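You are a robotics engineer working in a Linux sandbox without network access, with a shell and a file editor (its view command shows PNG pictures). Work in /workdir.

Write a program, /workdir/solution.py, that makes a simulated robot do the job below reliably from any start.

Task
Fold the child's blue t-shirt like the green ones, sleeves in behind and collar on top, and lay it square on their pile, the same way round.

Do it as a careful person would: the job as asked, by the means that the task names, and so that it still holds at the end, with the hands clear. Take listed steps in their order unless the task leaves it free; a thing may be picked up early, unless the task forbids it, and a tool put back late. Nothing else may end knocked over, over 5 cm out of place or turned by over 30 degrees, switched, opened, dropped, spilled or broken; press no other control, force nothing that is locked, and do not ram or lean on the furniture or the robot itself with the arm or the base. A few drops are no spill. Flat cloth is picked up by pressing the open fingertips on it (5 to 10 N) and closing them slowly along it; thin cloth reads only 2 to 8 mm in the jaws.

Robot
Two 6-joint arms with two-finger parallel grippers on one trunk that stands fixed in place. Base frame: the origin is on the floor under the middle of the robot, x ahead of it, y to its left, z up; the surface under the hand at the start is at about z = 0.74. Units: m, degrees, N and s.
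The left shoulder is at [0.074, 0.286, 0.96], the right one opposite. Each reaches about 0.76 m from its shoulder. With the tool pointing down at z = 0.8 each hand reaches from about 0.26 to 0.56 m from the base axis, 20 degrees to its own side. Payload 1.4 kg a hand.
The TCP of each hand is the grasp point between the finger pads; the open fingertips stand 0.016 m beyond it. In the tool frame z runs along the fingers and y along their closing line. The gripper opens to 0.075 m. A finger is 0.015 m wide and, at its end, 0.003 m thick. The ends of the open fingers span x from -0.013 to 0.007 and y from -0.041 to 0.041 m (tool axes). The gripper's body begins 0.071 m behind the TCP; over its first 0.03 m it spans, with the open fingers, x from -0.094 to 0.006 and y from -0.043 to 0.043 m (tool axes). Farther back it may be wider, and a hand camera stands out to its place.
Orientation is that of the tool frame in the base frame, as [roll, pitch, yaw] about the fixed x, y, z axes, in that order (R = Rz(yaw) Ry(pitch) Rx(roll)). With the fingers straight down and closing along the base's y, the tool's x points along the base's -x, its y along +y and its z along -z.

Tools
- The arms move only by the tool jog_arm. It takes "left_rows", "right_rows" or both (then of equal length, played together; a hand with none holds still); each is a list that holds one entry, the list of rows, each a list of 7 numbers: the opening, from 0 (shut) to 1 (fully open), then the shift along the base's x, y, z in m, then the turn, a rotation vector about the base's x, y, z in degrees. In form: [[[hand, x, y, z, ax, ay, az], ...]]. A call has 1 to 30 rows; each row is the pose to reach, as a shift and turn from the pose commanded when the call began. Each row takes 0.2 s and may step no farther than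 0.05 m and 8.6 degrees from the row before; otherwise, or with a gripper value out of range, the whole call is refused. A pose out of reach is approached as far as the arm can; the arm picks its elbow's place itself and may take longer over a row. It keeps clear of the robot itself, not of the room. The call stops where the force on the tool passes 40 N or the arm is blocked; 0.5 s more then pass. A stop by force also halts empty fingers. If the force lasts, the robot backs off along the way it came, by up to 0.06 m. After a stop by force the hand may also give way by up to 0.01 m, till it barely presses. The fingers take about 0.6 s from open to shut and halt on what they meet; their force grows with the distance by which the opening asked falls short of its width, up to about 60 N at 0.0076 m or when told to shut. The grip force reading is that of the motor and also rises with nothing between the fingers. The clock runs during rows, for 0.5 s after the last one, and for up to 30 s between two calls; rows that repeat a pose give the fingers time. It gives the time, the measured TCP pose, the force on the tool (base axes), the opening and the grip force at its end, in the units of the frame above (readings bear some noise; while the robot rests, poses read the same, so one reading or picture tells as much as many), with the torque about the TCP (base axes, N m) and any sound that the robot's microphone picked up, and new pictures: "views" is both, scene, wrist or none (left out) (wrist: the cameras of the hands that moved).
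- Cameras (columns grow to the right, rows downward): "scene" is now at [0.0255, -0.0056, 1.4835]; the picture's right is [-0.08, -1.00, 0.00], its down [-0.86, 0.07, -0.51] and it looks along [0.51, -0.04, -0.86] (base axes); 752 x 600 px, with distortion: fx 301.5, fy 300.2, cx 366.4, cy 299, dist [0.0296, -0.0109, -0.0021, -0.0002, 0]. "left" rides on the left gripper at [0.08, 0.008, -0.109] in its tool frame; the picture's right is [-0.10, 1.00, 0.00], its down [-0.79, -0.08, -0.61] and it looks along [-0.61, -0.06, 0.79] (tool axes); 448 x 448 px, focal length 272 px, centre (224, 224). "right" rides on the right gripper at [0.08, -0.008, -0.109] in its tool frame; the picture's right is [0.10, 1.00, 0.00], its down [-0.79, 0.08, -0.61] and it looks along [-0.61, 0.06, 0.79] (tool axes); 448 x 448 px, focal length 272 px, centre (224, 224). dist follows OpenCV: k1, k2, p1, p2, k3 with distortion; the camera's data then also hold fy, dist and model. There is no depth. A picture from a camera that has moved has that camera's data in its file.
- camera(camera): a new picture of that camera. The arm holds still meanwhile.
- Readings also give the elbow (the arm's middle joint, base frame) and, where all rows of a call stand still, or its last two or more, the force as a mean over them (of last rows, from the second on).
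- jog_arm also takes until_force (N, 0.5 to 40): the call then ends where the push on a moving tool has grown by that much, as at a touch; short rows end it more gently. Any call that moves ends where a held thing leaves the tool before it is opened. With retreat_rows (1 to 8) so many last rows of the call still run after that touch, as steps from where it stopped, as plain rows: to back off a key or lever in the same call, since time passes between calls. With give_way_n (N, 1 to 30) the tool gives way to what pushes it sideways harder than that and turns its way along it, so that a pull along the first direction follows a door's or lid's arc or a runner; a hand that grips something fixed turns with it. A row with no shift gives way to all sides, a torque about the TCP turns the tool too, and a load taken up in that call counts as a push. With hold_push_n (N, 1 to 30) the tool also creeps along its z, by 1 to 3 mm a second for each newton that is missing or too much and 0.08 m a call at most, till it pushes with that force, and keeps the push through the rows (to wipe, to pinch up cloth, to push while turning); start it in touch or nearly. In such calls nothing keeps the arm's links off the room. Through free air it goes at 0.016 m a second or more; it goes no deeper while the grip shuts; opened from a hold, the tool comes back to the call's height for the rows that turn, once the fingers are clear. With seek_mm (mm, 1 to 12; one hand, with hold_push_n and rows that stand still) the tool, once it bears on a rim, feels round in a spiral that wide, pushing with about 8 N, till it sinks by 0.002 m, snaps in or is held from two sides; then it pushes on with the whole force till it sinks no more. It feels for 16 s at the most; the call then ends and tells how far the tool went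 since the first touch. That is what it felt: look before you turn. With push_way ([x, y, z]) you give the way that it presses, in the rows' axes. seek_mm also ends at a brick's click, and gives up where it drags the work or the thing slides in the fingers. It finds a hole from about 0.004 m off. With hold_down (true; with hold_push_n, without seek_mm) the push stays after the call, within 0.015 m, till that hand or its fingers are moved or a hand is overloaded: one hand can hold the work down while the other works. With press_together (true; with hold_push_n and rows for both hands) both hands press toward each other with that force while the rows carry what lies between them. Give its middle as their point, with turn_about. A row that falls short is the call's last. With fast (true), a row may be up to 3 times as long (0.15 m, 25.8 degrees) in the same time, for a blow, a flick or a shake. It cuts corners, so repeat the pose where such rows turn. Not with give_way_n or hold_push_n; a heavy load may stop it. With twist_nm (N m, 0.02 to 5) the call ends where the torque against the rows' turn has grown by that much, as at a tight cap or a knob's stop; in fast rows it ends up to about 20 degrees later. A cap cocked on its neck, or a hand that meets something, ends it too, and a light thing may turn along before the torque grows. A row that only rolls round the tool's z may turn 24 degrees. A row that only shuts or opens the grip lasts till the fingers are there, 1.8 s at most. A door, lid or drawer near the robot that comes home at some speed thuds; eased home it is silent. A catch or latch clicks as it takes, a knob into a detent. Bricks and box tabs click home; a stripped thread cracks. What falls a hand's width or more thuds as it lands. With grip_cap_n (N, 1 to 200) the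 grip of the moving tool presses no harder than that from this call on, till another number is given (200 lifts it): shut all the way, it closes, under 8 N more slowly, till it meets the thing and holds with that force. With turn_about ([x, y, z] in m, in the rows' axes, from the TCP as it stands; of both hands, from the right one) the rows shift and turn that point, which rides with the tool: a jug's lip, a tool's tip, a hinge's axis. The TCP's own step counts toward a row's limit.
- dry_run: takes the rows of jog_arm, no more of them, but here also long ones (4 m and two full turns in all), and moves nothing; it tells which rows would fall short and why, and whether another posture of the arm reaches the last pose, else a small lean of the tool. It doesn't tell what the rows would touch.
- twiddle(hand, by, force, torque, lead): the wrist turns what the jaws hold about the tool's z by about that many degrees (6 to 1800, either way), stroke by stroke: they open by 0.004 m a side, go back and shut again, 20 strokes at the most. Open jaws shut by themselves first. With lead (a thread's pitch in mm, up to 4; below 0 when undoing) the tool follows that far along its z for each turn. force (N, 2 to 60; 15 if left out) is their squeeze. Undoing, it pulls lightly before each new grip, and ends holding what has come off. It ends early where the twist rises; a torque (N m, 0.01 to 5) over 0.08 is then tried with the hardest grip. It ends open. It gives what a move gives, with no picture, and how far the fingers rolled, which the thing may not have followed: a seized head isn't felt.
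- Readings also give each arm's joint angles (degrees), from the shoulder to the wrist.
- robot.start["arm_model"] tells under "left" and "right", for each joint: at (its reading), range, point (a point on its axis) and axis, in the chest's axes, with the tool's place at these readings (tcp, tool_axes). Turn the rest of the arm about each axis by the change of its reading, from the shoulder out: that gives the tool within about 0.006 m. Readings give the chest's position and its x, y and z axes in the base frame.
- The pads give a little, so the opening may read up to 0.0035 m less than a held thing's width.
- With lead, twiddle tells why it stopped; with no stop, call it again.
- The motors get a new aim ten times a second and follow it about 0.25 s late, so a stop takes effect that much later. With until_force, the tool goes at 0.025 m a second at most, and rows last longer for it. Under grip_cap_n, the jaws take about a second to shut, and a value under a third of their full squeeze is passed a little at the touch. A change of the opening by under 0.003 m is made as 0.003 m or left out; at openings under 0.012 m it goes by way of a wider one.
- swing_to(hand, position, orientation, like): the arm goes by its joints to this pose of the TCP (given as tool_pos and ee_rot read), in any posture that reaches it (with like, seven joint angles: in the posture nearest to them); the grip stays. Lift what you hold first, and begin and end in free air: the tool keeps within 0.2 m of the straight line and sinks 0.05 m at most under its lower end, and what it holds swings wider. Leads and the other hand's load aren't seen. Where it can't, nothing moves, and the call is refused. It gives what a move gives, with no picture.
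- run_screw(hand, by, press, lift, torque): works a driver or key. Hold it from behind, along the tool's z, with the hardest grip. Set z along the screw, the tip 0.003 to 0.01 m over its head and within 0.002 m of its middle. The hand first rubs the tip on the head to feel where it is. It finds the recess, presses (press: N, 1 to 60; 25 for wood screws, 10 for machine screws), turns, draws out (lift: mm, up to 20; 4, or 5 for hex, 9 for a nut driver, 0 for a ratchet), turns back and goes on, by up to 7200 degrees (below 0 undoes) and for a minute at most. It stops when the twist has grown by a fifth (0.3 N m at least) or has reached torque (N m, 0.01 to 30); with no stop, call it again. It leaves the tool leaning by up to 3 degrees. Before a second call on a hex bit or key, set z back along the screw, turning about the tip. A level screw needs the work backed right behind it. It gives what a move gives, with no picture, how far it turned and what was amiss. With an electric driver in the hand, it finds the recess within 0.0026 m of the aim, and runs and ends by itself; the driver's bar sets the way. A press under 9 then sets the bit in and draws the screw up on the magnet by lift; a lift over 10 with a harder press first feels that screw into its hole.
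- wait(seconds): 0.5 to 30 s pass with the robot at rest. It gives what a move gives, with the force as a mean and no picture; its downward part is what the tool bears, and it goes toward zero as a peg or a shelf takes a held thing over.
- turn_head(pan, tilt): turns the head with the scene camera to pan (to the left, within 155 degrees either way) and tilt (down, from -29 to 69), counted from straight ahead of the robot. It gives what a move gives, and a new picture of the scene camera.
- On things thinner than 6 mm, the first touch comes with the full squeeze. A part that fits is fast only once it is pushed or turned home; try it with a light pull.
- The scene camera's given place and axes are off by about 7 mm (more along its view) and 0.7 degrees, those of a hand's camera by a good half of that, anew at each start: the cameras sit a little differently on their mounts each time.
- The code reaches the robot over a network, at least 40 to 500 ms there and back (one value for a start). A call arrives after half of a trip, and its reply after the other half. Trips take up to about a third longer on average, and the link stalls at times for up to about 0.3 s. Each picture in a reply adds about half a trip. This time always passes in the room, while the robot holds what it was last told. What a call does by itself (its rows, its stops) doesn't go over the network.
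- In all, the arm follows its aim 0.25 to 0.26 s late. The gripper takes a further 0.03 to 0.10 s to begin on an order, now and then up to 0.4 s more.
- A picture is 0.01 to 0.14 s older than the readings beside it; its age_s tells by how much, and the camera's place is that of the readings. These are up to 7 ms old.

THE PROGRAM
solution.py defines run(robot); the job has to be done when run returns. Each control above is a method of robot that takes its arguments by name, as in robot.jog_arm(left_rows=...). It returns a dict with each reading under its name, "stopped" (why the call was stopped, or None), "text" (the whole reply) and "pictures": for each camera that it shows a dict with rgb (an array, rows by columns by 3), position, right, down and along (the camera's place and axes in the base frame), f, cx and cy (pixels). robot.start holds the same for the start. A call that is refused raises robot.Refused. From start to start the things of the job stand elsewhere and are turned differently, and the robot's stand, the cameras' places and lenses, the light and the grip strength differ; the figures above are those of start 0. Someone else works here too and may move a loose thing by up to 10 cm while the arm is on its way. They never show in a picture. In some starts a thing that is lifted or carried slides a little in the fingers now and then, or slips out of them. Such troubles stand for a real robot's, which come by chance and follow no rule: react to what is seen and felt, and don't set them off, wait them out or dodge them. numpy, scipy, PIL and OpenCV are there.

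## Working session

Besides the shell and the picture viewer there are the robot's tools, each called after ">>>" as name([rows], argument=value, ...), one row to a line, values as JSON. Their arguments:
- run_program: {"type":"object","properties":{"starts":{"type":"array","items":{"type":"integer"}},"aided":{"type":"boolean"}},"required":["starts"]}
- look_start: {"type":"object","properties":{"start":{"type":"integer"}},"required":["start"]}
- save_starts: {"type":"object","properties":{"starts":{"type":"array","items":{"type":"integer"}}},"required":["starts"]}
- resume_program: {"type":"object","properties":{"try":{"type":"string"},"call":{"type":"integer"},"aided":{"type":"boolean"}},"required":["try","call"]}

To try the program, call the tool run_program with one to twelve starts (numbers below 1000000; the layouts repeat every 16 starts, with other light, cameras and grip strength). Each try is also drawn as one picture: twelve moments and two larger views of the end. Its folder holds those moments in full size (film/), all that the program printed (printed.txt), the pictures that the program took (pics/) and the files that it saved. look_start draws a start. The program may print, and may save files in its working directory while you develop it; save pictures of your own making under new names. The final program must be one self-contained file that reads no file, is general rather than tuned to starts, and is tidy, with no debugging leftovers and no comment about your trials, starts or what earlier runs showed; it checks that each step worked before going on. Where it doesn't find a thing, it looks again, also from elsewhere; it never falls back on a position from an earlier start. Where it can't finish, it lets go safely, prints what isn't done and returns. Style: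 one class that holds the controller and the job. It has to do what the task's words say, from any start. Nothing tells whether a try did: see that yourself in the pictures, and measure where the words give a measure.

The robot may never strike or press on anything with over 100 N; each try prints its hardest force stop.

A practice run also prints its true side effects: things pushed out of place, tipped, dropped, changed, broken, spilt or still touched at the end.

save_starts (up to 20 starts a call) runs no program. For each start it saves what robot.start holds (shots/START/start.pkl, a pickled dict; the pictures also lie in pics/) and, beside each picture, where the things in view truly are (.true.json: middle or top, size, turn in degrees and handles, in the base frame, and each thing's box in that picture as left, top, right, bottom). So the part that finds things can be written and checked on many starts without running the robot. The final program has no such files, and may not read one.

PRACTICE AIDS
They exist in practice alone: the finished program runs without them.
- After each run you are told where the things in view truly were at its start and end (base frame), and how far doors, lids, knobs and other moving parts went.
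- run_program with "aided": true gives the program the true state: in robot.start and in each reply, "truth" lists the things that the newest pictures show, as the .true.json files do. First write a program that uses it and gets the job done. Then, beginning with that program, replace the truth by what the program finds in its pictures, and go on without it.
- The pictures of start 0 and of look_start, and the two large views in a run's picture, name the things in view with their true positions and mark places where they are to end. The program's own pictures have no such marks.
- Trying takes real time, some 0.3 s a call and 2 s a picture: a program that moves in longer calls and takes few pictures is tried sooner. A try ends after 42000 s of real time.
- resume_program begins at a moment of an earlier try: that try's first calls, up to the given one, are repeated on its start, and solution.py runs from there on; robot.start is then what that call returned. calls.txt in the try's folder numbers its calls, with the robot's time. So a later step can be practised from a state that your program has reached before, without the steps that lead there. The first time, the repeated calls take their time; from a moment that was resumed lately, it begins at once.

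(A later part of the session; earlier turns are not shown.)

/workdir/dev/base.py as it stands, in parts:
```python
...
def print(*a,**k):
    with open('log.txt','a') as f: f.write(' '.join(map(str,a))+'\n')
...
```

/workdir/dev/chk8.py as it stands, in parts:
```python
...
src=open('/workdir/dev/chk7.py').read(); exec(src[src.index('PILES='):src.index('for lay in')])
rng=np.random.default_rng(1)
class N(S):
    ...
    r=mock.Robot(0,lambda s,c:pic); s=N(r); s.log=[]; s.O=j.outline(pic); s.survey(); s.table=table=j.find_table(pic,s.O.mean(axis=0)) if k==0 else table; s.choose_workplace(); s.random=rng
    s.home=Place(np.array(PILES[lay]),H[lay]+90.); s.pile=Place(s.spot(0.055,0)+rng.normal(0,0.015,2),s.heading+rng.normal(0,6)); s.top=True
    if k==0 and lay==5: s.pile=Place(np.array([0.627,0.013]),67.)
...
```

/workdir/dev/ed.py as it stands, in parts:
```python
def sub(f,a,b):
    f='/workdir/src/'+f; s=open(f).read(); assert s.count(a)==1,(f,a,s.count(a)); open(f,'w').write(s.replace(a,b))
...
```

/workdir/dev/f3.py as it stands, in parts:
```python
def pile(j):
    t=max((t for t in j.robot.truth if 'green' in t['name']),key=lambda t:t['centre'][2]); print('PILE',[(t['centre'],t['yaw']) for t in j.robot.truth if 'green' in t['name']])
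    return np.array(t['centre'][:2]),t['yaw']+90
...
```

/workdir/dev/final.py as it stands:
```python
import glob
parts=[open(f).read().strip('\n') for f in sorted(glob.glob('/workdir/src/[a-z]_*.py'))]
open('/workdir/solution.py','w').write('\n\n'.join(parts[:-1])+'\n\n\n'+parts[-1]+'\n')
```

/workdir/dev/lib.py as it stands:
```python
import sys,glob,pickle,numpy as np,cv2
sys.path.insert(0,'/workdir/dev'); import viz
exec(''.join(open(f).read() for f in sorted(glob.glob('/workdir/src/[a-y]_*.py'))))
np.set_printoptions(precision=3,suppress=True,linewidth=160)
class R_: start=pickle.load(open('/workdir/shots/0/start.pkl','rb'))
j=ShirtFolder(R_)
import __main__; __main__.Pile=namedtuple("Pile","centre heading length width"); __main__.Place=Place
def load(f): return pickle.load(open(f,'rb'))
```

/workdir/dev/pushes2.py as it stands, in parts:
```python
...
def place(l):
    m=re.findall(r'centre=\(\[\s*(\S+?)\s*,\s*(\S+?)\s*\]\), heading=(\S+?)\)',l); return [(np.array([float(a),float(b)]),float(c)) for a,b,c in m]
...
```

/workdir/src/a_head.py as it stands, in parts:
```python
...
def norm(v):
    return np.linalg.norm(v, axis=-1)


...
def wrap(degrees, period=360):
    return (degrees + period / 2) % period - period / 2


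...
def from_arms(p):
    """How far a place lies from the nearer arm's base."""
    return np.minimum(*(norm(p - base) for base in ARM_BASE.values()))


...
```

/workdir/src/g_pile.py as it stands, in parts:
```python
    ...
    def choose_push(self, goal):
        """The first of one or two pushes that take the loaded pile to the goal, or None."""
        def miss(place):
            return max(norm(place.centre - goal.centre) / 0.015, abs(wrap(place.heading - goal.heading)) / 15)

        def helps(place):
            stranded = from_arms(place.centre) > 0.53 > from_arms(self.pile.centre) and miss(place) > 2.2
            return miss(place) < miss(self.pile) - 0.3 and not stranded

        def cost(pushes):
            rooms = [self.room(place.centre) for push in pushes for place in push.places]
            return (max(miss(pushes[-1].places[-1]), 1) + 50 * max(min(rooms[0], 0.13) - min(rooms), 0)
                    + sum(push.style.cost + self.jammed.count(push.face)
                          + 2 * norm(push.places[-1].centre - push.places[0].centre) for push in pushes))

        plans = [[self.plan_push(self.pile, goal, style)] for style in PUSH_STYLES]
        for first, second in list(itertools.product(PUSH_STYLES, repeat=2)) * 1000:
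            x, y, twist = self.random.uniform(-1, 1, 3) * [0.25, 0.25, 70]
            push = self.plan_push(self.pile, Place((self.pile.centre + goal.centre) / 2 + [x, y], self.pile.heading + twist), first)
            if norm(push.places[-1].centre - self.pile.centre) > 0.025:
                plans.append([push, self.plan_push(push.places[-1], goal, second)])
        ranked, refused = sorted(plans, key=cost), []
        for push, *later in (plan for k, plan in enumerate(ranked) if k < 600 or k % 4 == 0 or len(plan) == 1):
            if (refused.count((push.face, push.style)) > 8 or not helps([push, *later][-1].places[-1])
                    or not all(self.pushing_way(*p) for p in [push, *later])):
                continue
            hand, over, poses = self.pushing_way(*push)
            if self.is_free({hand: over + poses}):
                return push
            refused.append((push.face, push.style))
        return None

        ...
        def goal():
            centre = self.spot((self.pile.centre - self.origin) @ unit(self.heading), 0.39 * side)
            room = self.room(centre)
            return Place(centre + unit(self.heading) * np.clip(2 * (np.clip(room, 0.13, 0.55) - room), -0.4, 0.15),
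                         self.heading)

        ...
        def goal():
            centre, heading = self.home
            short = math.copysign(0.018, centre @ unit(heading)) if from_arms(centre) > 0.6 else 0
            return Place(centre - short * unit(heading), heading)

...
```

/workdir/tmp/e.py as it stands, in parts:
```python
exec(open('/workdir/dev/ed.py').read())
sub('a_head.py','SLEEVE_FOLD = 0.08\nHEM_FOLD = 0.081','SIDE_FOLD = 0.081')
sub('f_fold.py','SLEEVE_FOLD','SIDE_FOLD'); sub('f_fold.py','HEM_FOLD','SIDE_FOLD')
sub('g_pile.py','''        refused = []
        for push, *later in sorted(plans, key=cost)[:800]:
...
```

```bash
cd /workdir; python - <<'E'
exec(open('dev/ed.py').read())
sub('g_pile.py','''        """The first of one or two pushes that take the loaded pile to the goal, or None."""
        def miss(place):
            return max(norm(place.centre - goal.centre) / 0.015, abs(wrap(place.heading - goal.heading)) / 15)

        def helps(place):
            stranded = from_arms(place.centre) > 0.53 > from_arms(self.pile.centre) and miss(place) > 2.2
            return miss(place) < miss(self.pile) - 0.3 and not stranded
''','''        """The first of one or two pushes that take the loaded pile to the goal, or None.

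        A big turn counts as much as the long way that it takes.
        """
        def miss(place):
            twist = abs(wrap(place.heading - goal.heading))
            return max(norm(place.centre - goal.centre) / 0.015, twist / 15, (twist - 20) / 2.5)
''')
sub('g_pile.py','not helps([push, *later][-1].places[-1])','miss([push, *later][-1].places[-1]) > miss(self.pile) - 0.3')
E
sed -i 's/s.heading+rng.normal(0,6))/s.heading+rng.normal(0,8))/' dev/chk8.py
(python dev/chk8.py 5 24 | grep -v BAD > tmp/c5.txt &  python dev/chk8.py 1 10 | grep -v BAD > tmp/c1.txt; python dev/chk8.py 12 10 | grep -v BAD >> tmp/c1.txt; python dev/chk8.py 13 8 | grep -v BAD >> tmp/c1.txt; wait); cat tmp/c5.txt; echo; cat tmp/c1.txt
```

```text
False 85 -7 [None, None, None, None, None, None, None, None] 50
True 17 -11 [(3, 180, 'l'), (1, 180, 'l'), (3, 0, 'l')] 8
True 17 -22 [(3, 180, 'l'), (1, 180, 'l'), (3, 0, 'l'), (3, 180, 'r'), (3, 0, 'l')] 11
True 20 -12 [(0, 0, 'l'), (3, 180, 'l'), (3, 0, 'l'), (0, 0, 'r'), (3, 0, 'l')] 14
False 45 -46 [(0, 0, 'l'), (0, 0, 'l'), (0, 0, 'l'), (3, 0, 'l'), None, None, None, None] 39
True 14 -10 [(3, 180, 'l'), (1, 180, 'l'), (3, 0, 'l')] 8
True 22 -10 [(3, 180, 'l'), (1, 180, 'l'), (3, 0, 'l')] 7
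True 23 -14 [(3, 180, 'l'), (0, 180, 'l'), (3, 0, 'l')] 7
True 30 -20 [(3, 180, 'l'), (1, 180, 'l'), (1, 180, 'l'), (3, 0, 'l')] 15
True 10 -16 [(3, 180, 'l'), (1, 180, 'l'), (1, 180, 'l'), (3, 0, 'l')] 12
True 16 -3 [(3, 180, 'l'), (3, 0, 'l')] 4
True 22 -8 [(3, 180, 'l'), (0, 180, 'l'), (3, 0, 'l')] 7
True 17 -3 [(3, 180, 'l'), (1, 180, 'l'), (3, 180, 'l'), (3, 0, 'l')] 12
True 17 -9 [(3, 180, 'l'), (0, 180, 'l'), (3, 180, 'r'), (3, 0, 'l')] 9
True 12 -15 [(3, 180, 'l'), (0, 180, 'l'), (3, 0, 'l'), (3, 180, 'r'), (3, 0, 'l')] 12
True 19 -2 [(3, 180, 'l'), (1, 180, 'l'), (3, 0, 'l')] 9
True 12 -17 [(3, 180, 'l'), (3, 0, 'l'), (3, 0, 'l'), (3, 0, 'l')] 8
True 22 -4 [(3, 180, 'l'), (1, 180, 'l'), (1, 180, 'l'), (3, 0, 'l')] 17
True 13 -9 [(3, 180, 'l'), (1, 180, 'l'), (3, 0, 'l'), (3, 0, 'l')] 9
True 13 -19 [(3, 180, 'l'), (1, 180, 'l'), (3, 0, 'l'), (3, 0, 'l')] 10
True 28 10 [(3, 180, 'l'), (3, 0, 'l'), (3, 0, 'l'), None] 9
True 22 -15 [(3, 180, 'l'), (1, 180, 'l'), (1, 180, 'l'), (1, 180, 'l'), (1, 180, 'l'), (3, 0, 'l')] 27
True 21 -12 [(3, 180, 'l'), (1, 180, 'l'), (1, 180, 'l'), (3, 0, 'l')] 14
True 10 -2 [(3, 180, 'l'), (0, 180, 'l'), (3, 0, 'l')] 7

True 19 -8 [(2, 180, 'r'), (3, 180, 'r'), (3, 180, 'r')] 3
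True 13 -6 [(2, 180, 'r'), (3, 180, 'r'), (3, 180, 'r')] 3
True 15 -18 [(2, 180, 'r'), (3, 180, 'r'), (3, 180, 'r')] 3
True 13 -9 [(2, 180, 'r'), (3, 180, 'r'), (3, 180, 'r'), (3, 180, 'r')] 4
True 4 -13 [(2, 180, 'r'), (3, 180, 'r'), (3, 180, 'r')] 3
True 15 -16 [(2, 180, 'r'), (3, 180, 'r'), (3, 180, 'r')] 3
True 17 -15 [(2, 180, 'r'), (3, 180, 'r'), (3, 180, 'r')] 3
True 12 -5 [(2, 180, 'r'), (3, 180, 'r'), (3, 180, 'r')] 3
True 18 -15 [(2, 180, 'r'), (3, 180, 'r'), (3, 180, 'r')] 3
True 14 -8 [(2, 180, 'r'), (3, 180, 'r'), (3, 180, 'r')] 3
True 13 15 [(3, 180, 'r'), (3, 180, 'r'), (3, 180, 'r')] 3
True 31 15 [(3, 180, 'r'), (3, 180, 'r'), (3, 180, 'r'), (1, 180, 'r'), (3, 180, 'r')] 5
True 16 15 [(3, 180, 'r'), (3, 180, 'r'), (3, 180, 'r'), (1, 180, 'r')] 4
True 6 8 [(3, 180, 'r'), (3, 180, 'r'), (3, 180, 'r'), (1, 180, 'r')] 4
True 4 15 [(3, 180, 'r'), (3, 180, 'r'), (3, 180, 'r'), (1, 180, 'r')] 4
True 19 -23 [(3, 180, 'r'), (3, 180, 'r'), (3, 180, 'r'), (3, 180, 'r'), (3, 180, 'r'), (3, 180, 'r'), (1, 180, 'r'), (1, 180, 'r')] 9
True 9 11 [(3, 180, 'r'), (3, 180, 'r'), (3, 180, 'r')] 3
True 25 2 [(3, 180, 'r'), (3, 180, 'r'), (3, 180, 'r')] 3
True 18 7 [(3, 180, 'r'), (3, 180, 'r'), (3, 180, 'r'), (3, 180, 'r')] 5
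True 24 13 [(3, 180, 'r'), (3, 180, 'r'), (3, 180, 'r'), (1, 180, 'r'), (3, 180, 'r')] 6
True 19 13 [(3, 180, 'r'), (3, 180, 'r'), (3, 180, 'r')] 3
True 13 16 [(3, 180, 'r'), (3, 180, 'r'), (3, 180, 'r')] 3
True 27 10 [(3, 180, 'r'), (3, 180, 'r'), (3, 180, 'r')] 3
True 6 18 [(3, 180, 'r'), (3, 180, 'r')] 2
True 12 6 [(3, 180, 'r'), (0, 180, 'l'), (3, 180, 'r')] 7
True 17 20 [(1, 180, 'l'), (3, 180, 'l'), (3, 180, 'r')] 8
True 3 15 [(3, 180, 'r'), (3, 180, 'r'), (3, 180, 'r'), (3, 180, 'r')] 6
True 22 12 [(3, 180, 'r'), (3, 180, 'r'), (3, 180, 'r')] 3
```

```bash
cd /workdir; python - <<'E'
exec(open('dev/ed.py').read())
sub('g_pile.py','''        A big turn counts as much as the long way that it takes.
''','''        A big turn counts as much as the long way that it takes. Far out, a pile that lies amiss can't be set right.
''')
sub('g_pile.py','''        def cost(pushes):
''','''        def helps(place):
            stranded = from_arms(place.centre) > 0.53 > from_arms(self.pile.centre) and miss(place) > 2.2
            return miss(place) < miss(self.pile) - 0.3 and not stranded

        def cost(pushes):
''')
sub('g_pile.py','miss([push, *later][-1].places[-1]) > miss(self.pile) - 0.3','not helps([push, *later][-1].places[-1])')
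E
sed -i 's/default_rng(1)/default_rng(int(sys.argv[3]) if len(sys.argv)>3 else 1)/; /k==0 and lay==5/d' dev/chk8.py
(python dev/chk8.py 5 24 | grep -v BAD > tmp/c5.txt &  python dev/chk8.py 5 24 2 | grep -v BAD > tmp/c1.txt; wait); cat tmp/c5.txt; echo; cat tmp/c1.txt
```

```text
True 11 -9 [(3, 180, 'l'), (1, 180, 'l'), (3, 0, 'l'), (3, 180, 'r'), (3, 180, 'r')] 9
True 18 -3 [(3, 180, 'l'), (3, 0, 'l')] 3
True 26 -14 [(0, 0, 'l'), (3, 180, 'l'), (1, 180, 'l'), (3, 180, 'l'), (3, 0, 'l'), (3, 180, 'r'), (3, 180, 'r')] 14
True 19 -14 [(3, 180, 'l'), (1, 180, 'l'), (1, 180, 'l'), (3, 0, 'l'), (0, 0, 'r')] 11
True 26 -17 [(3, 180, 'l'), (1, 180, 'l'), (1, 180, 'l'), (3, 180, 'l'), (3, 0, 'l')] 17
True 22 -16 [(3, 180, 'l'), (0, 180, 'l'), (3, 0, 'l')] 6
True 16 -6 [(3, 180, 'l'), (0, 180, 'l'), (3, 0, 'l')] 6
True 20 -5 [(3, 180, 'l'), (0, 180, 'l'), (3, 0, 'l')] 7
True 20 -12 [(3, 180, 'l'), (3, 0, 'l'), (3, 180, 'r')] 6
True 15 -4 [(3, 180, 'l'), (0, 180, 'l'), (3, 0, 'l')] 9
True 2 -16 [(3, 180, 'l'), (3, 0, 'l'), (3, 180, 'r'), (3, 0, 'l')] 8
True 10 -17 [(3, 180, 'l'), (0, 180, 'l'), (3, 0, 'l'), (3, 180, 'r')] 9
True 10 -14 [(3, 180, 'l'), (1, 180, 'l'), (1, 180, 'l'), (3, 0, 'l'), (3, 0, 'l')] 13
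True 12 -10 [(3, 180, 'l'), (0, 180, 'l'), (3, 0, 'l')] 8
True 17 -1 [(3, 180, 'l'), (0, 180, 'l'), (3, 0, 'l'), (3, 0, 'l')] 10
True 17 -11 [(3, 180, 'l'), (0, 180, 'l'), (3, 0, 'l')] 6
True 13 -8 [(3, 180, 'l'), (3, 0, 'l')] 5
True 25 -6 [(3, 180, 'l'), (3, 0, 'l'), (3, 180, 'r'), (3, 0, 'l'), (3, 0, 'l')] 7
True 23 -3 [(3, 180, 'l'), (0, 180, 'l'), (3, 0, 'l'), (3, 0, 'l')] 10
True 8 -8 [(3, 180, 'l'), (0, 180, 'l'), (0, 180, 'l'), (3, 0, 'l')] 10
True 29 -7 [(3, 180, 'l'), (1, 180, 'l'), (1, 180, 'l'), (1, 180, 'l'), (3, 180, 'l'), (1, 180, 'l'), (3, 0, 'l')] 28
True 23 -3 [(3, 180, 'l'), (0, 180, 'l'), (3, 0, 'l'), (3, 180, 'r'), (3, 0, 'l')] 9
True 13 -15 [(3, 180, 'l'), (1, 180, 'l'), (3, 0, 'l')] 8
True 26 -15 [(3, 180, 'l'), (1, 180, 'l'), (1, 180, 'l'), (3, 0, 'l')] 15

True 30 -6 [(3, 180, 'l'), (1, 180, 'l'), (3, 0, 'l'), None] 12
True 23 -1 [None, None, (3, 180, 'l'), (1, 180, 'l'), (1, 180, 'l'), (1, 180, 'l'), (3, 0, 'l')] 26
True 6 7 [(0, 180, 'l'), (1, 0, 'l'), (3, 180, 'l'), (1, 180, 'l'), (3, 0, 'l'), (3, 0, 'l')] 14
True 20 -4 [(3, 180, 'l'), (1, 180, 'l'), (1, 180, 'l'), (3, 180, 'l'), (0, 180, 'l'), (3, 0, 'l')] 19
True 16 -6 [(3, 180, 'l'), (0, 180, 'l'), (3, 0, 'l')] 7
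True 13 -21 [(3, 180, 'l'), (3, 0, 'l'), (3, 180, 'r')] 6
True 24 -26 [(3, 180, 'l'), (1, 180, 'l'), (1, 180, 'l'), (1, 180, 'l'), (1, 180, 'l'), (3, 0, 'l')] 25
True 18 -11 [(3, 180, 'l'), (3, 0, 'l')] 4
True 3 -13 [(3, 180, 'l'), (1, 180, 'l'), (1, 180, 'l'), (1, 180, 'l'), (3, 180, 'l'), (3, 0, 'l'), (3, 0, 'l')] 24
True 28 -18 [(3, 180, 'l'), (1, 180, 'l'), (1, 180, 'l'), (3, 0, 'l'), (3, 0, 'l')] 20
True 12 -15 [(3, 180, 'l'), (1, 180, 'l'), (1, 180, 'l'), (1, 180, 'l'), (3, 0, 'l'), (3, 180, 'r')] 23
True 4 -15 [(3, 180, 'l'), (3, 0, 'l'), (3, 0, 'l')] 6
True 22 -9 [(3, 180, 'l'), (0, 180, 'l'), (3, 0, 'l')] 8
True 32 -7 [(3, 180, 'l'), (0, 180, 'l'), (3, 0, 'l'), (3, 0, 'l'), None] 13
True 18 -7 [(3, 180, 'l'), (1, 180, 'l'), (3, 0, 'l'), (3, 0, 'l')] 9
True 30 -9 [(3, 180, 'l'), (0, 180, 'l'), (3, 0, 'l'), None, None] 13
True 16 -14 [(3, 180, 'l'), (0, 180, 'l'), (3, 0, 'l')] 7
True 19 -6 [(3, 180, 'l'), (1, 180, 'l'), (3, 0, 'l')] 7
True 20 -13 [(3, 180, 'l'), (3, 0, 'l')] 4
True 28 -9 [(3, 180, 'l'), (1, 180, 'l'), (3, 0, 'l'), (0, 0, 'r')] 9
True 13 -15 [(3, 180, 'l'), (0, 180, 'l'), (3, 0, 'l'), (3, 180, 'r'), (3, 0, 'l')] 9
True 20 -6 [(3, 180, 'l'), (1, 180, 'l'), (3, 0, 'l')] 7
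True 16 -10 [(3, 180, 'l'), (0, 180, 'l'), (3, 0, 'l'), (0, 0, 'r')] 7
True 38 -13 [(3, 180, 'l'), (1, 180, 'l'), (1, 180, 'l'), (3, 180, 'l'), (3, 0, 'l'), None, None, None] 32
```

```bash
cd /workdir; python dev/chk7.py 0 1 13 2>&1 | grep -E "LAYOUT|park|stack|return|Error"; python dev/final.py; cp solution.py solution_068.py; cp -r src src_068; python -c "
import importlib.util as u
s=u.spec_from_file_location('s','/workdir/solution.py');m=u.module_from_spec(s);s.loader.exec_module(m);print('ok')"
```

```text
LAYOUT 0 [0.29 0.  ] -0.0
 park True
 stack True
 return True Place(centre=array([ 0.497, -0.509]), heading=14.0) 86
LAYOUT 1 [ 0.322 -0.35 ] 27.300000000000004
 park True
   BAD ['carry', 'draw_on', 'stack'] -0.0 4 [('left', array([ 0.24, -0.31,  0.82])), ('right', array([ 0.3 , -0.44,  0.82]))]
   BAD ['let_go', 'draw_on', 'stack'] -0.0 4 [('left', array([ 0.24, -0.3 ,  0.8 ])), ('right', array([ 0.31, -0.47,  0.8 ]))]
 stack True
 return True Place(centre=array([ 0.137, -0.625]), heading=-44.0) 119
LAYOUT 13 [0.29 0.  ] -0.0
 park True
 stack True
 return True Place(centre=array([ 0.538, -0.224]), heading=24.0) 118
ok
```

>>> run_program(starts=[1020,1021,1022,1023,1024,1025,1026,1027,1028,1029,1030,1031])

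```text
start 1020: the program ran to its end; ended at 518 s after 249 calls; force stops 0; side effects: none; picture: runs/068_start1020/film.png
truly, at the start (base frame, m): blue t-shirt middle [0.433, -0.046, 0.766], its own corners (two of the hem, then the upper outer ends) [[0.452, -0.049, 0.741], [0.407, 0.0, 0.741], [0.378, 0.031, 0.745], [0.513, -0.105, 0.741]], the middle of its top edge [0.409, 0.066, 0.741], 24% lying open; folded green t-shirt middle [0.536, -0.441, 0.771], turned -117.0 degrees; folded green t-shirt middle [0.534, -0.432, 0.75], turned -120.0 degrees
truly, at the end (base frame, m): blue t-shirt middle [0.505, -0.424, 0.798], its own corners (two of the hem, then the upper outer ends) [[0.554, -0.462, 0.786], [0.546, -0.484, 0.796], [0.514, -0.437, 0.794], [0.493, -0.473, 0.807]], the middle of its top edge [0.594, -0.513, 0.783], 27% lying open; folded green t-shirt middle [0.522, -0.433, 0.771], turned -132.0 degrees; folded green t-shirt middle [0.519, -0.431, 0.75], turned -132.0 degrees

start 1021: the program ran to its end; ended at 523 s after 228 calls; force stops 0; side effects: none; picture: runs/068_start1021/film.png
truly, at the start (base frame, m): blue t-shirt middle [0.436, 0.221, 0.766], its own corners (two of the hem, then the upper outer ends) [[0.451, 0.21, 0.741], [0.434, 0.275, 0.741], [0.423, 0.316, 0.745], [0.478, 0.132, 0.741]], the middle of its top edge [0.468, 0.332, 0.741], 24% lying open; folded green t-shirt middle [0.538, -0.224, 0.771], turned -66.0 degrees; folded green t-shirt middle [0.535, -0.222, 0.75], turned -69.0 degrees
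truly, at the end (base frame, m): blue t-shirt middle [0.503, -0.259, 0.798], its own corners (two of the hem, then the upper outer ends) [[0.596, -0.233, 0.791], [0.586, -0.214, 0.799], [0.488, -0.257, 0.809], [0.499, -0.273, 0.812]], the middle of its top edge [0.591, -0.183, 0.79], 25% lying open

start 1022: the program ran to its end; ended at 399 s after 193 calls; force stops 0; side effects: none; picture: runs/068_start1022/film.png
truly, at the start (base frame, m): blue t-shirt middle [0.441, -0.004, 0.766], its own corners (two of the hem, then the upper outer ends) [[0.458, -0.014, 0.741], [0.434, 0.049, 0.741], [0.419, 0.088, 0.745], [0.494, -0.088, 0.741]], the middle of its top edge [0.461, 0.109, 0.741], 24% lying open; folded green t-shirt middle [0.424, -0.464, 0.771], turned -77.0 degrees; folded green t-shirt middle [0.423, -0.455, 0.75], turned -80.0 degrees
truly, at the end (base frame, m): blue t-shirt middle [0.377, -0.475, 0.798], its own corners (two of the hem, then the upper outer ends) [[0.443, -0.47, 0.785], [0.451, -0.474, 0.806], [0.346, -0.516, 0.794], [0.409, -0.525, 0.8]], the middle of its top edge [0.503, -0.458, 0.785], 26% lying open; folded green t-shirt middle [0.4, -0.469, 0.771], turned -82.0 degrees; folded green t-shirt middle [0.402, -0.46, 0.75], turned -84.0 degrees

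start 1023: the program ran to its end; ended at 702 s after 318 calls; force stops 0; side effects: none; picture: runs/068_start1023/film.png
truly, at the start (base frame, m): blue t-shirt middle [0.456, -0.132, 0.766], its own corners (two of the hem, then the upper outer ends) [[0.472, -0.143, 0.741], [0.45, -0.079, 0.741], [0.437, -0.039, 0.745], [0.505, -0.218, 0.741]], the middle of its top edge [0.48, -0.02, 0.741], 24% lying open; folded green t-shirt middle [0.498, -0.471, 0.771], turned -72.0 degrees; folded green t-shirt middle [0.496, -0.465, 0.75], turned -74.0 degrees
truly, at the end (base frame, m): blue t-shirt middle [0.492, -0.459, 0.796], its own corners (two of the hem, then the upper outer ends) [[0.564, -0.434, 0.792], [0.579, -0.439, 0.792], [0.506, -0.449, 0.791], [0.504, -0.489, 0.796]], the middle of its top edge [0.598, -0.404, 0.784], 26% lying open; folded green t-shirt middle [0.506, -0.461, 0.771], turned -74.0 degrees; folded green t-shirt middle [0.506, -0.446, 0.75], turned -72.0 degrees

start 1024: the program ran to its end; ended at 480 s after 216 calls; force stops 0; side effects: none; picture: runs/068_start1024/film.png
truly, at the start (base frame, m): blue t-shirt middle [0.461, -0.023, 0.766], its own corners (two of the hem, then the upper outer ends) [[0.478, -0.031, 0.741], [0.449, 0.029, 0.741], [0.431, 0.067, 0.745], [0.52, -0.102, 0.741]], the middle of its top edge [0.471, 0.092, 0.741], 24% lying open; folded green t-shirt middle [0.497, -0.509, 0.771], turned -76.0 degrees; folded green t-shirt middle [0.496, -0.5, 0.75], turned -78.0 degrees
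truly, at the end (base frame, m): blue t-shirt middle [0.484, -0.508, 0.797], its own corners (two of the hem, then the upper outer ends) [[0.535, -0.506, 0.787], [0.56, -0.508, 0.794], [0.485, -0.521, 0.789], [0.549, -0.539, 0.804]], the middle of its top edge [0.605, -0.464, 0.783], 27% lying open; folded green t-shirt middle [0.499, -0.501, 0.771], turned -72.0 degrees; folded green t-shirt middle [0.499, -0.494, 0.75], turned -75.0 degrees

start 1025: the program ran to its end; ended at 550 s after 263 calls; force stops 0; side effects: none; picture: runs/068_start1025/film.png
truly, at the start (base frame, m): blue t-shirt middle [0.412, -0.279, 0.766], its own corners (two of the hem, then the upper outer ends) [[0.421, -0.296, 0.741], [0.435, -0.23, 0.741], [0.443, -0.189, 0.745], [0.412, -0.378, 0.741]], the middle of its top edge [0.49, -0.194, 0.741], 24% lying open; folded green t-shirt middle [0.137, -0.625, 0.771], turned -134.0 degrees; folded green t-shirt middle [0.138, -0.622, 0.75], turned -137.0 degrees
truly, at the end (base frame, m): blue t-shirt middle [0.152, -0.621, 0.798], its own corners (two of the hem, then the upper outer ends) [[0.188, -0.711, 0.794], [0.168, -0.677, 0.797], [0.142, -0.605, 0.793], [0.159, -0.598, 0.787]], the middle of its top edge [0.215, -0.716, 0.783], 26% lying open; folded green t-shirt middle [0.151, -0.636, 0.771], turned -148.0 degrees; folded green t-shirt middle [0.157, -0.641, 0.75], turned -148.0 degrees

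start 1026: the program ran to its end; ended at 531 s after 217 calls; force stops 0; side effects: none; picture: runs/068_start1026/film.png
truly, at the start (base frame, m): blue t-shirt middle [0.554, -0.13, 0.766], its own corners (two of the hem, then the upper outer ends) [[0.568, -0.143, 0.741], [0.559, -0.077, 0.741], [0.553, -0.035, 0.745], [0.586, -0.224, 0.741]], the middle of its top edge [0.599, -0.024, 0.741], 24% lying open; folded green t-shirt middle [0.497, -0.482, 0.771], turned -81.0 degrees; folded green t-shirt middle [0.497, -0.474, 0.75], turned -84.0 degrees
truly, at the end (base frame, m): blue t-shirt middle [0.459, -0.499, 0.796], its own corners (two of the hem, then the upper outer ends) [[0.534, -0.493, 0.788], [0.517, -0.474, 0.796], [0.457, -0.481, 0.8], [0.501, -0.536, 0.808]], the middle of its top edge [0.572, -0.455, 0.783], 28% lying open; folded green t-shirt middle [0.474, -0.489, 0.771], turned -68.0 degrees; folded green t-shirt middle [0.473, -0.485, 0.75], turned -71.0 degrees

start 1027: the program ran to its end; ended at 552 s after 256 calls; force stops 0; side effects: none; picture: runs/068_start1027/film.png
truly, at the start (base frame, m): blue t-shirt middle [0.488, 0.094, 0.766], its own corners (two of the hem, then the upper outer ends) [[0.507, 0.095, 0.741], [0.452, 0.134, 0.741], [0.418, 0.158, 0.745], [0.579, 0.054, 0.741]], the middle of its top edge [0.441, 0.199, 0.741], 24% lying open; folded green t-shirt middle [0.537, -0.32, 0.771], turned -96.0 degrees; folded green t-shirt middle [0.536, -0.322, 0.75], turned -98.0 degrees
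truly, at the end (base frame, m): blue t-shirt middle [0.496, -0.314, 0.797], its own corners (two of the hem, then the upper outer ends) [[0.551, -0.344, 0.787], [0.58, -0.349, 0.795], [0.489, -0.333, 0.789], [0.512, -0.367, 0.798]], the middle of its top edge [0.608, -0.332, 0.784], 25% lying open; folded green t-shirt middle [0.519, -0.318, 0.771], turned -99.0 degrees

start 1028: the program ran to its end; ended at 465 s after 227 calls; force stops 0; side effects: none; picture: runs/068_start1028/film.png
truly, at the start (base frame, m): blue t-shirt middle [0.497, 0.095, 0.766], its own corners (two of the hem, then the upper outer ends) [[0.516, 0.095, 0.741], [0.462, 0.136, 0.741], [0.429, 0.161, 0.745], [0.586, 0.051, 0.741]], the middle of its top edge [0.453, 0.201, 0.741], 24% lying open; folded green t-shirt middle [0.49, -0.297, 0.771], turned -93.0 degrees; folded green t-shirt middle [0.488, -0.296, 0.75], turned -96.0 degrees
truly, at the end (base frame, m): blue t-shirt middle [0.461, -0.286, 0.796], its own corners (two of the hem, then the upper outer ends) [[0.533, -0.298, 0.787], [0.545, -0.311, 0.792], [0.483, -0.241, 0.798], [0.476, -0.332, 0.796]], the middle of its top edge [0.577, -0.294, 0.783], 25% lying open

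start 1029: the program ran to its end; ended at 576 s after 259 calls; force stops 0; side effects: none; picture: runs/068_start1029/film.png
truly, at the start (base frame, m): blue t-shirt middle [0.461, 0.237, 0.766], its own corners (two of the hem, then the upper outer ends) [[0.477, 0.247, 0.741], [0.411, 0.257, 0.741], [0.369, 0.263, 0.745], [0.56, 0.242, 0.741]], the middle of its top edge [0.372, 0.31, 0.741], 24% lying open
truly, at the end (base frame, m): blue t-shirt middle [0.67, -0.09, 0.797], its own corners (two of the hem, then the upper outer ends) [[0.668, -0.023, 0.79], [0.702, -0.041, 0.789], [0.656, -0.052, 0.807], [0.706, -0.07, 0.809]], the middle of its top edge [0.716, 0.026, 0.783], 28% lying open

start 1030: the program ran to its end; ended at 844 s after 339 calls; force stops 0; side effects: none; picture: runs/068_start1030/film.png
truly, at the start (base frame, m): blue t-shirt middle [0.497, -0.086, 0.766], its own corners (two of the hem, then the upper outer ends) [[0.516, -0.085, 0.741], [0.461, -0.046, 0.741], [0.427, -0.022, 0.745], [0.588, -0.126, 0.741]], the middle of its top edge [0.45, 0.019, 0.741], 24% lying open; folded green t-shirt middle [0.505, -0.413, 0.771], turned -108.0 degrees; folded green t-shirt middle [0.503, -0.409, 0.75], turned -110.0 degrees
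truly, at the end (base frame, m): blue t-shirt middle [0.479, -0.395, 0.796], its own corners (two of the hem, then the upper outer ends) [[0.553, -0.439, 0.792], [0.531, -0.446, 0.793], [0.516, -0.475, 0.807], [0.45, -0.395, 0.797]], the middle of its top edge [0.578, -0.44, 0.783], 27% lying open; folded green t-shirt middle [0.491, -0.406, 0.771], turned -121.0 degrees; folded green t-shirt middle [0.49, -0.403, 0.75], turned -121.0 degrees

start 1031: the program ran to its end; ended at 407 s after 199 calls; force stops 0; side effects: none; picture: runs/068_start1031/film.png
truly, at the start (base frame, m): blue t-shirt middle [0.445, -0.035, 0.766], its own corners (two of the hem, then the upper outer ends) [[0.462, -0.044, 0.741], [0.435, 0.018, 0.741], [0.417, 0.056, 0.745], [0.503, -0.116, 0.741]], the middle of its top edge [0.458, 0.079, 0.741], 24% lying open; folded green t-shirt middle [0.48, -0.357, 0.771], turned -86.0 degrees; folded green t-shirt middle [0.481, -0.352, 0.75], turned -89.0 degrees
truly, at the end (base frame, m): blue t-shirt middle [0.439, -0.364, 0.796], its own corners (two of the hem, then the upper outer ends) [[0.516, -0.369, 0.787], [0.506, -0.336, 0.801], [0.458, -0.371, 0.797], [0.444, -0.389, 0.808]], the middle of its top edge [0.547, -0.318, 0.783], 27% lying open; folded green t-shirt middle [0.458, -0.356, 0.771], turned -75.0 degrees; folded green t-shirt middle [0.457, -0.347, 0.75], turned -78.0 degrees
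```

```bash
cd /workdir; cat > dev/truth068.txt <<'E'
1020 .536 -.441 -117 | .505 -.424 .594 -.513 | .522 -.433 -132
1021 .538 -.224 -66 | .503 -.259 .591 -.183 |
1022 .424 -.464 -77 | .377 -.475 .503 -.458 | .4 -.469 -82
1023 .498 -.471 -72 | .492 -.459 .598 -.404 | .506 -.461 -74
1024 .497 -.509 -76 | .484 -.508 .605 -.464 | .499 -.501 -72
1025 .137 -.625 -134 | .152 -.621 .215 -.716 | .151 -.636 -148
1026 .497 -.482 -81 | .459 -.499 .572 -.455 | .474 -.489 -68
1027 .537 -.32 -96 | .496 -.314 .608 -.332 | .519 -.318 -99
1028 .49 -.297 -93 | .461 -.286 .577 -.294 |
1029 .667 -.056 -16 | .67 -.09 .716 .026 |
1030 .505 -.413 -108 | .479 -.395 .578 -.44 | .491 -.406 -121
1031 .48 -.357 -86 | .439 -.364 .547 -.318 | .458 -.356 -75
E
python dev/judge.py 068; cat runs/068_*/printed.txt
```

```text
1020 cam [ 7. -3.] edges F L B R [ 3. -3. -0. -0.] size [ 2. -3.] askew -2 true mid [-19.  -5.] neck [107. -11.] flaw 0.65 home 16 -15
1021 cam [-2.  7.] edges F L B R [-16.   6.   9.  16.] size [-7. 22.] askew -1 true mid [-30.  -6.] neck [86.  2.] flaw 1.25 home 19 13
1022 cam [ 1. -5.] edges F L B R [-14.  -4.   3.   9.] size [-11.   5.] askew 1 true mid [-24.  -3.] neck [104.  -3.] flaw 1.08 home 25 -5
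1023 cam [  4. -14.] edges F L B R [-7. 11. -4. -2.] size [-12.   9.] askew 8 true mid [-13.   6.] neck [104.  29.] flaw 1.39 home 13 -2
1024 cam [14. -6.] edges F L B R [-3. -6.  6. -4.] size [  3. -11.] askew 0 true mid [-16.  -2.] neck [112.   2.] flaw 0.79 home 8 4
1025 cam [ 4. -8.] edges F L B R [ -8.   5. -17.   9.] size [-25.  14.] askew 1 true mid [-12.   9.] neck [102.  12.] flaw 0.96 home 18 -14
1026 cam [8. 2.] edges F L B R [-6.  0. -1. 12.] size [-7. 12.] askew 0 true mid [-18.  -4.] neck [104.  -5.] flaw 0.57 home 24 13
1027 cam [-9. -2.] edges F L B R [-15.  -3.   5.  -4.] size [-9. -7.] askew 1 true mid [-23.   0.] neck [90.  0.] flaw 0.74 home 18 -3
1028 cam [ 15. -19.] edges F L B R [-26.   3.   6.  -7.] size [-20.  -4.] askew -1 true mid [-30.   6.] neck [86. -4.] flaw 0.69 home 6 4
1029 cam [-11.  -6.] edges F L B R [ -8. -10.  14.  18.] size [6. 9.] askew 1 true mid [-27. -10.] neck [98. -3.] flaw 0.64 home 7 -9
1030 cam [-7. -8.] edges F L B R [-7.  5.  2. -1.] size [-5.  3.] askew -1 true mid [-16.   3.] neck [92. 16.] flaw 0.64 home 16 -13
1031 cam [ -8. -18.] edges F L B R [-13.   1.   5.   1.] size [-8.  2.] askew 0 true mid [-20.  -3.] neck [96. 14.] flaw 0.62 home 22 11
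```

View /workdir/tmp/r.png

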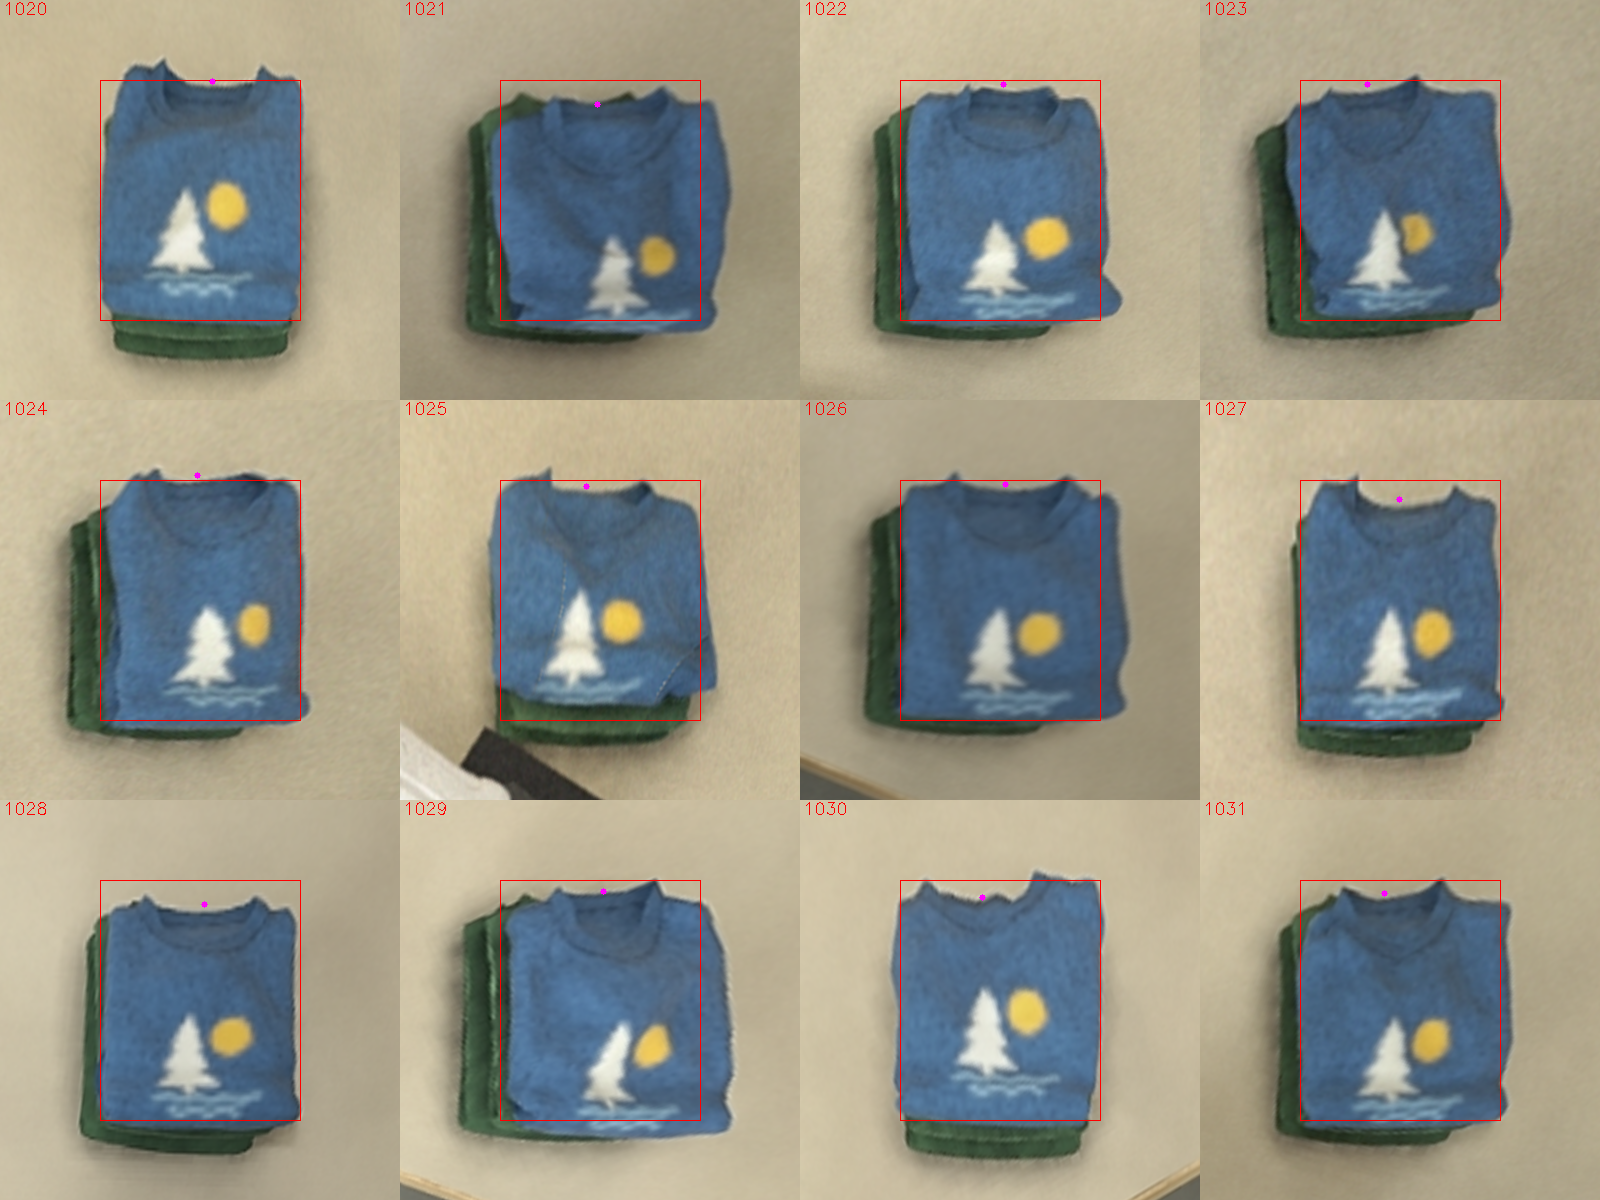

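```bash
cd /workdir; cat dev/big.py; ls runs/068_start1023/film; python dev/big.py 068 2>&1 | tail -3
```

```text
"""big.py GLOBS: large top views of packets"""
import sys,glob; exec(open('/workdir/dev/lib.py').read()); ims=[]
for g in sys.argv[1:]:
  for f in sorted(glob.glob('/workdir/runs/'+g)):
    c=load(f); K=viz.keys(c); z=K[:,2].mean()+0.003; O=j.outline(c,z); ctr=(O.min(0)+O.max(0))/2; S=max(0.33,np.ptp(O,axis=0).max()+0.04)
    im=np.ascontiguousarray(j.top_view(c,ctr,0,(S,S),z,S/399.5).clip(0,255).astype(np.uint8)); cv2.putText(im,f[14:].replace('start','').replace('_scene',''),(3,12),0,.5,(255,0,0),1)
    for k,col in zip(K,viz.COL): cv2.circle(im,tuple(((S/2-(k[:2]-ctr))/S*400).astype(int)[::-1].tolist()),3,col,-1)
    ims.append(im)
viz.sheet(ims,4,'/workdir/tmp/r.png')
00_0s.png
01_155s.png
02_320s.png
03_363s.png
04_426s.png
05_499s.png
06_549s.png
07_599s.png
08_637s.png
09_659s.png
10_667s.png
11_702s.png
  File "/workdir/dev/viz.py", line 16, in sheet
    h=max(i.shape[0] for i in ims); w=max(i.shape[1] for i in ims)
ValueError: max() iterable argument is empty
```

View /workdir/runs/068_start1023/film.png

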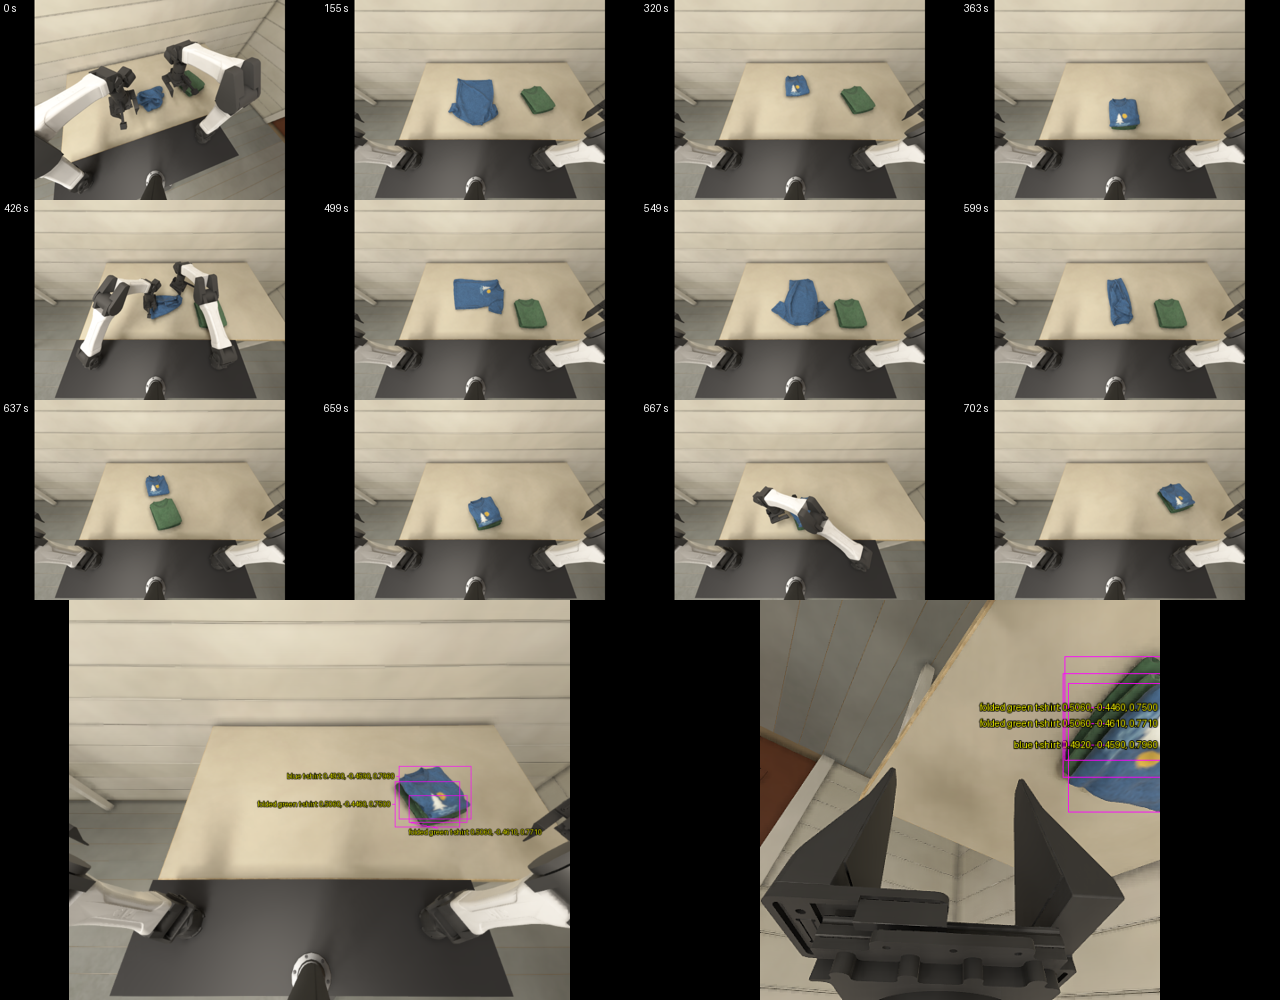

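```bash
cd /workdir; cat dev/parts.py; head -20 runs/068_start1023/calls.txt | cut -c1-200; ls runs/068_start1023/pics | head -8; cat dev/lib.py
```

```text
"""parts.py RUNS: the flaw's parts on table and pile, with sheets"""
import sys,glob,re,inspect; exec(open('/workdir/dev/lib.py').read()); ims=[]
import textwrap
s=open('/workdir/src/f_fold.py').read(); s=textwrap.dedent(s[s.index('    def flaw'):s.index('    def fold(')])
s=s[:s.index('    return max(np.abs')]+'    return np.r_[((bulk + size) / 2 + [0.004, -flank] - FOLDED)*1000, sticking_out*1000, empty*100, self.collar_offset(local)*1000, cells[~blue][:, 1].mean()*1000, np.abs(fine - coarse).mean()*1000]\n'
exec(s.replace('def flaw','def parts'))
for run in sys.argv[1:]:
  for d in sorted(glob.glob(f'/workdir/runs/{run}_*')):
    n=None; st=False
    for l in open(d+'/log.txt'):
        if m:=re.match(r'\s+pic(\d+)',l): n=int(m[1])
        if l.startswith('STACK  True'): st=True
        if l.startswith('FOLD_COLLAR'): st=False
        if l.startswith('FLAW') and st is not None:
            for f in glob.glob(f'{d}/p{n:03d}_*'):
                c=j.cam=load(f); z=PILE_TOP if st else TABLE; O=j.outline(c,z+(0.012 if st else 0.018)); h=-78*c['origin'][1]
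                p=parts(j,O,h,z); print(d[-12:],n,'pile ' if st else 'table',np.round(p),round(float(j.flaw(O,h,z)),2))
                ctr=j.rectangle(O)[0]; im=np.ascontiguousarray(j.top_view(c,ctr,0,(0.33,0.33),z+0.012,0.0015).clip(0,255).astype(np.uint8)); cv2.putText(im,d[-12:].replace('start','')+' %.2f'%j.flaw(O,h,z),(3,12),0,.5,(255,0,0),1)
                for k,col in zip(viz.keys(c),viz.COL): cv2.circle(im,tuple(((0.165-(k[:2]-ctr))/0.0015).astype(int)[::-1].tolist()),3,col,-1)
                ims.append(im)
            if st: st=None
viz.sheet(ims,8,'/workdir/tmp/r.png')
1 3.4 s jog_arm
2 4.7 s turn_head
3 4.8 s camera
4 5.1 s dry_run
5 7.7 s jog_arm
6 7.8 s camera
7 7.9 s dry_run
8 10.3 s jog_arm
9 10.4 s camera
10 10.6 s dry_run
11 12.1 s jog_arm
12 12.2 s camera
13 12.4 s dry_run
14 14.2 s jog_arm
15 14.2 s camera
16 14.4 s dry_run
17 16.4 s jog_arm
18 16.4 s camera
19 16.6 s dry_run
20 18.6 s jog_arm
000_left.json
000_left.png
000_right.json
000_right.png
000_scene.json
000_scene.png
002_scene.json
002_scene.png
import sys,glob,pickle,numpy as np,cv2
sys.path.insert(0,'/workdir/dev'); import viz
exec(''.join(open(f).read() for f in sorted(glob.glob('/workdir/src/[a-y]_*.py'))))
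np.set_printoptions(precision=3,suppress=True,linewidth=160)
class R_: start=pickle.load(open('/workdir/shots/0/start.pkl','rb'))
j=ShirtFolder(R_)
import __main__; __main__.Pile=namedtuple("Pile","centre heading length width"); __main__.Place=Place
def load(f): return pickle.load(open(f,'rb'))
```

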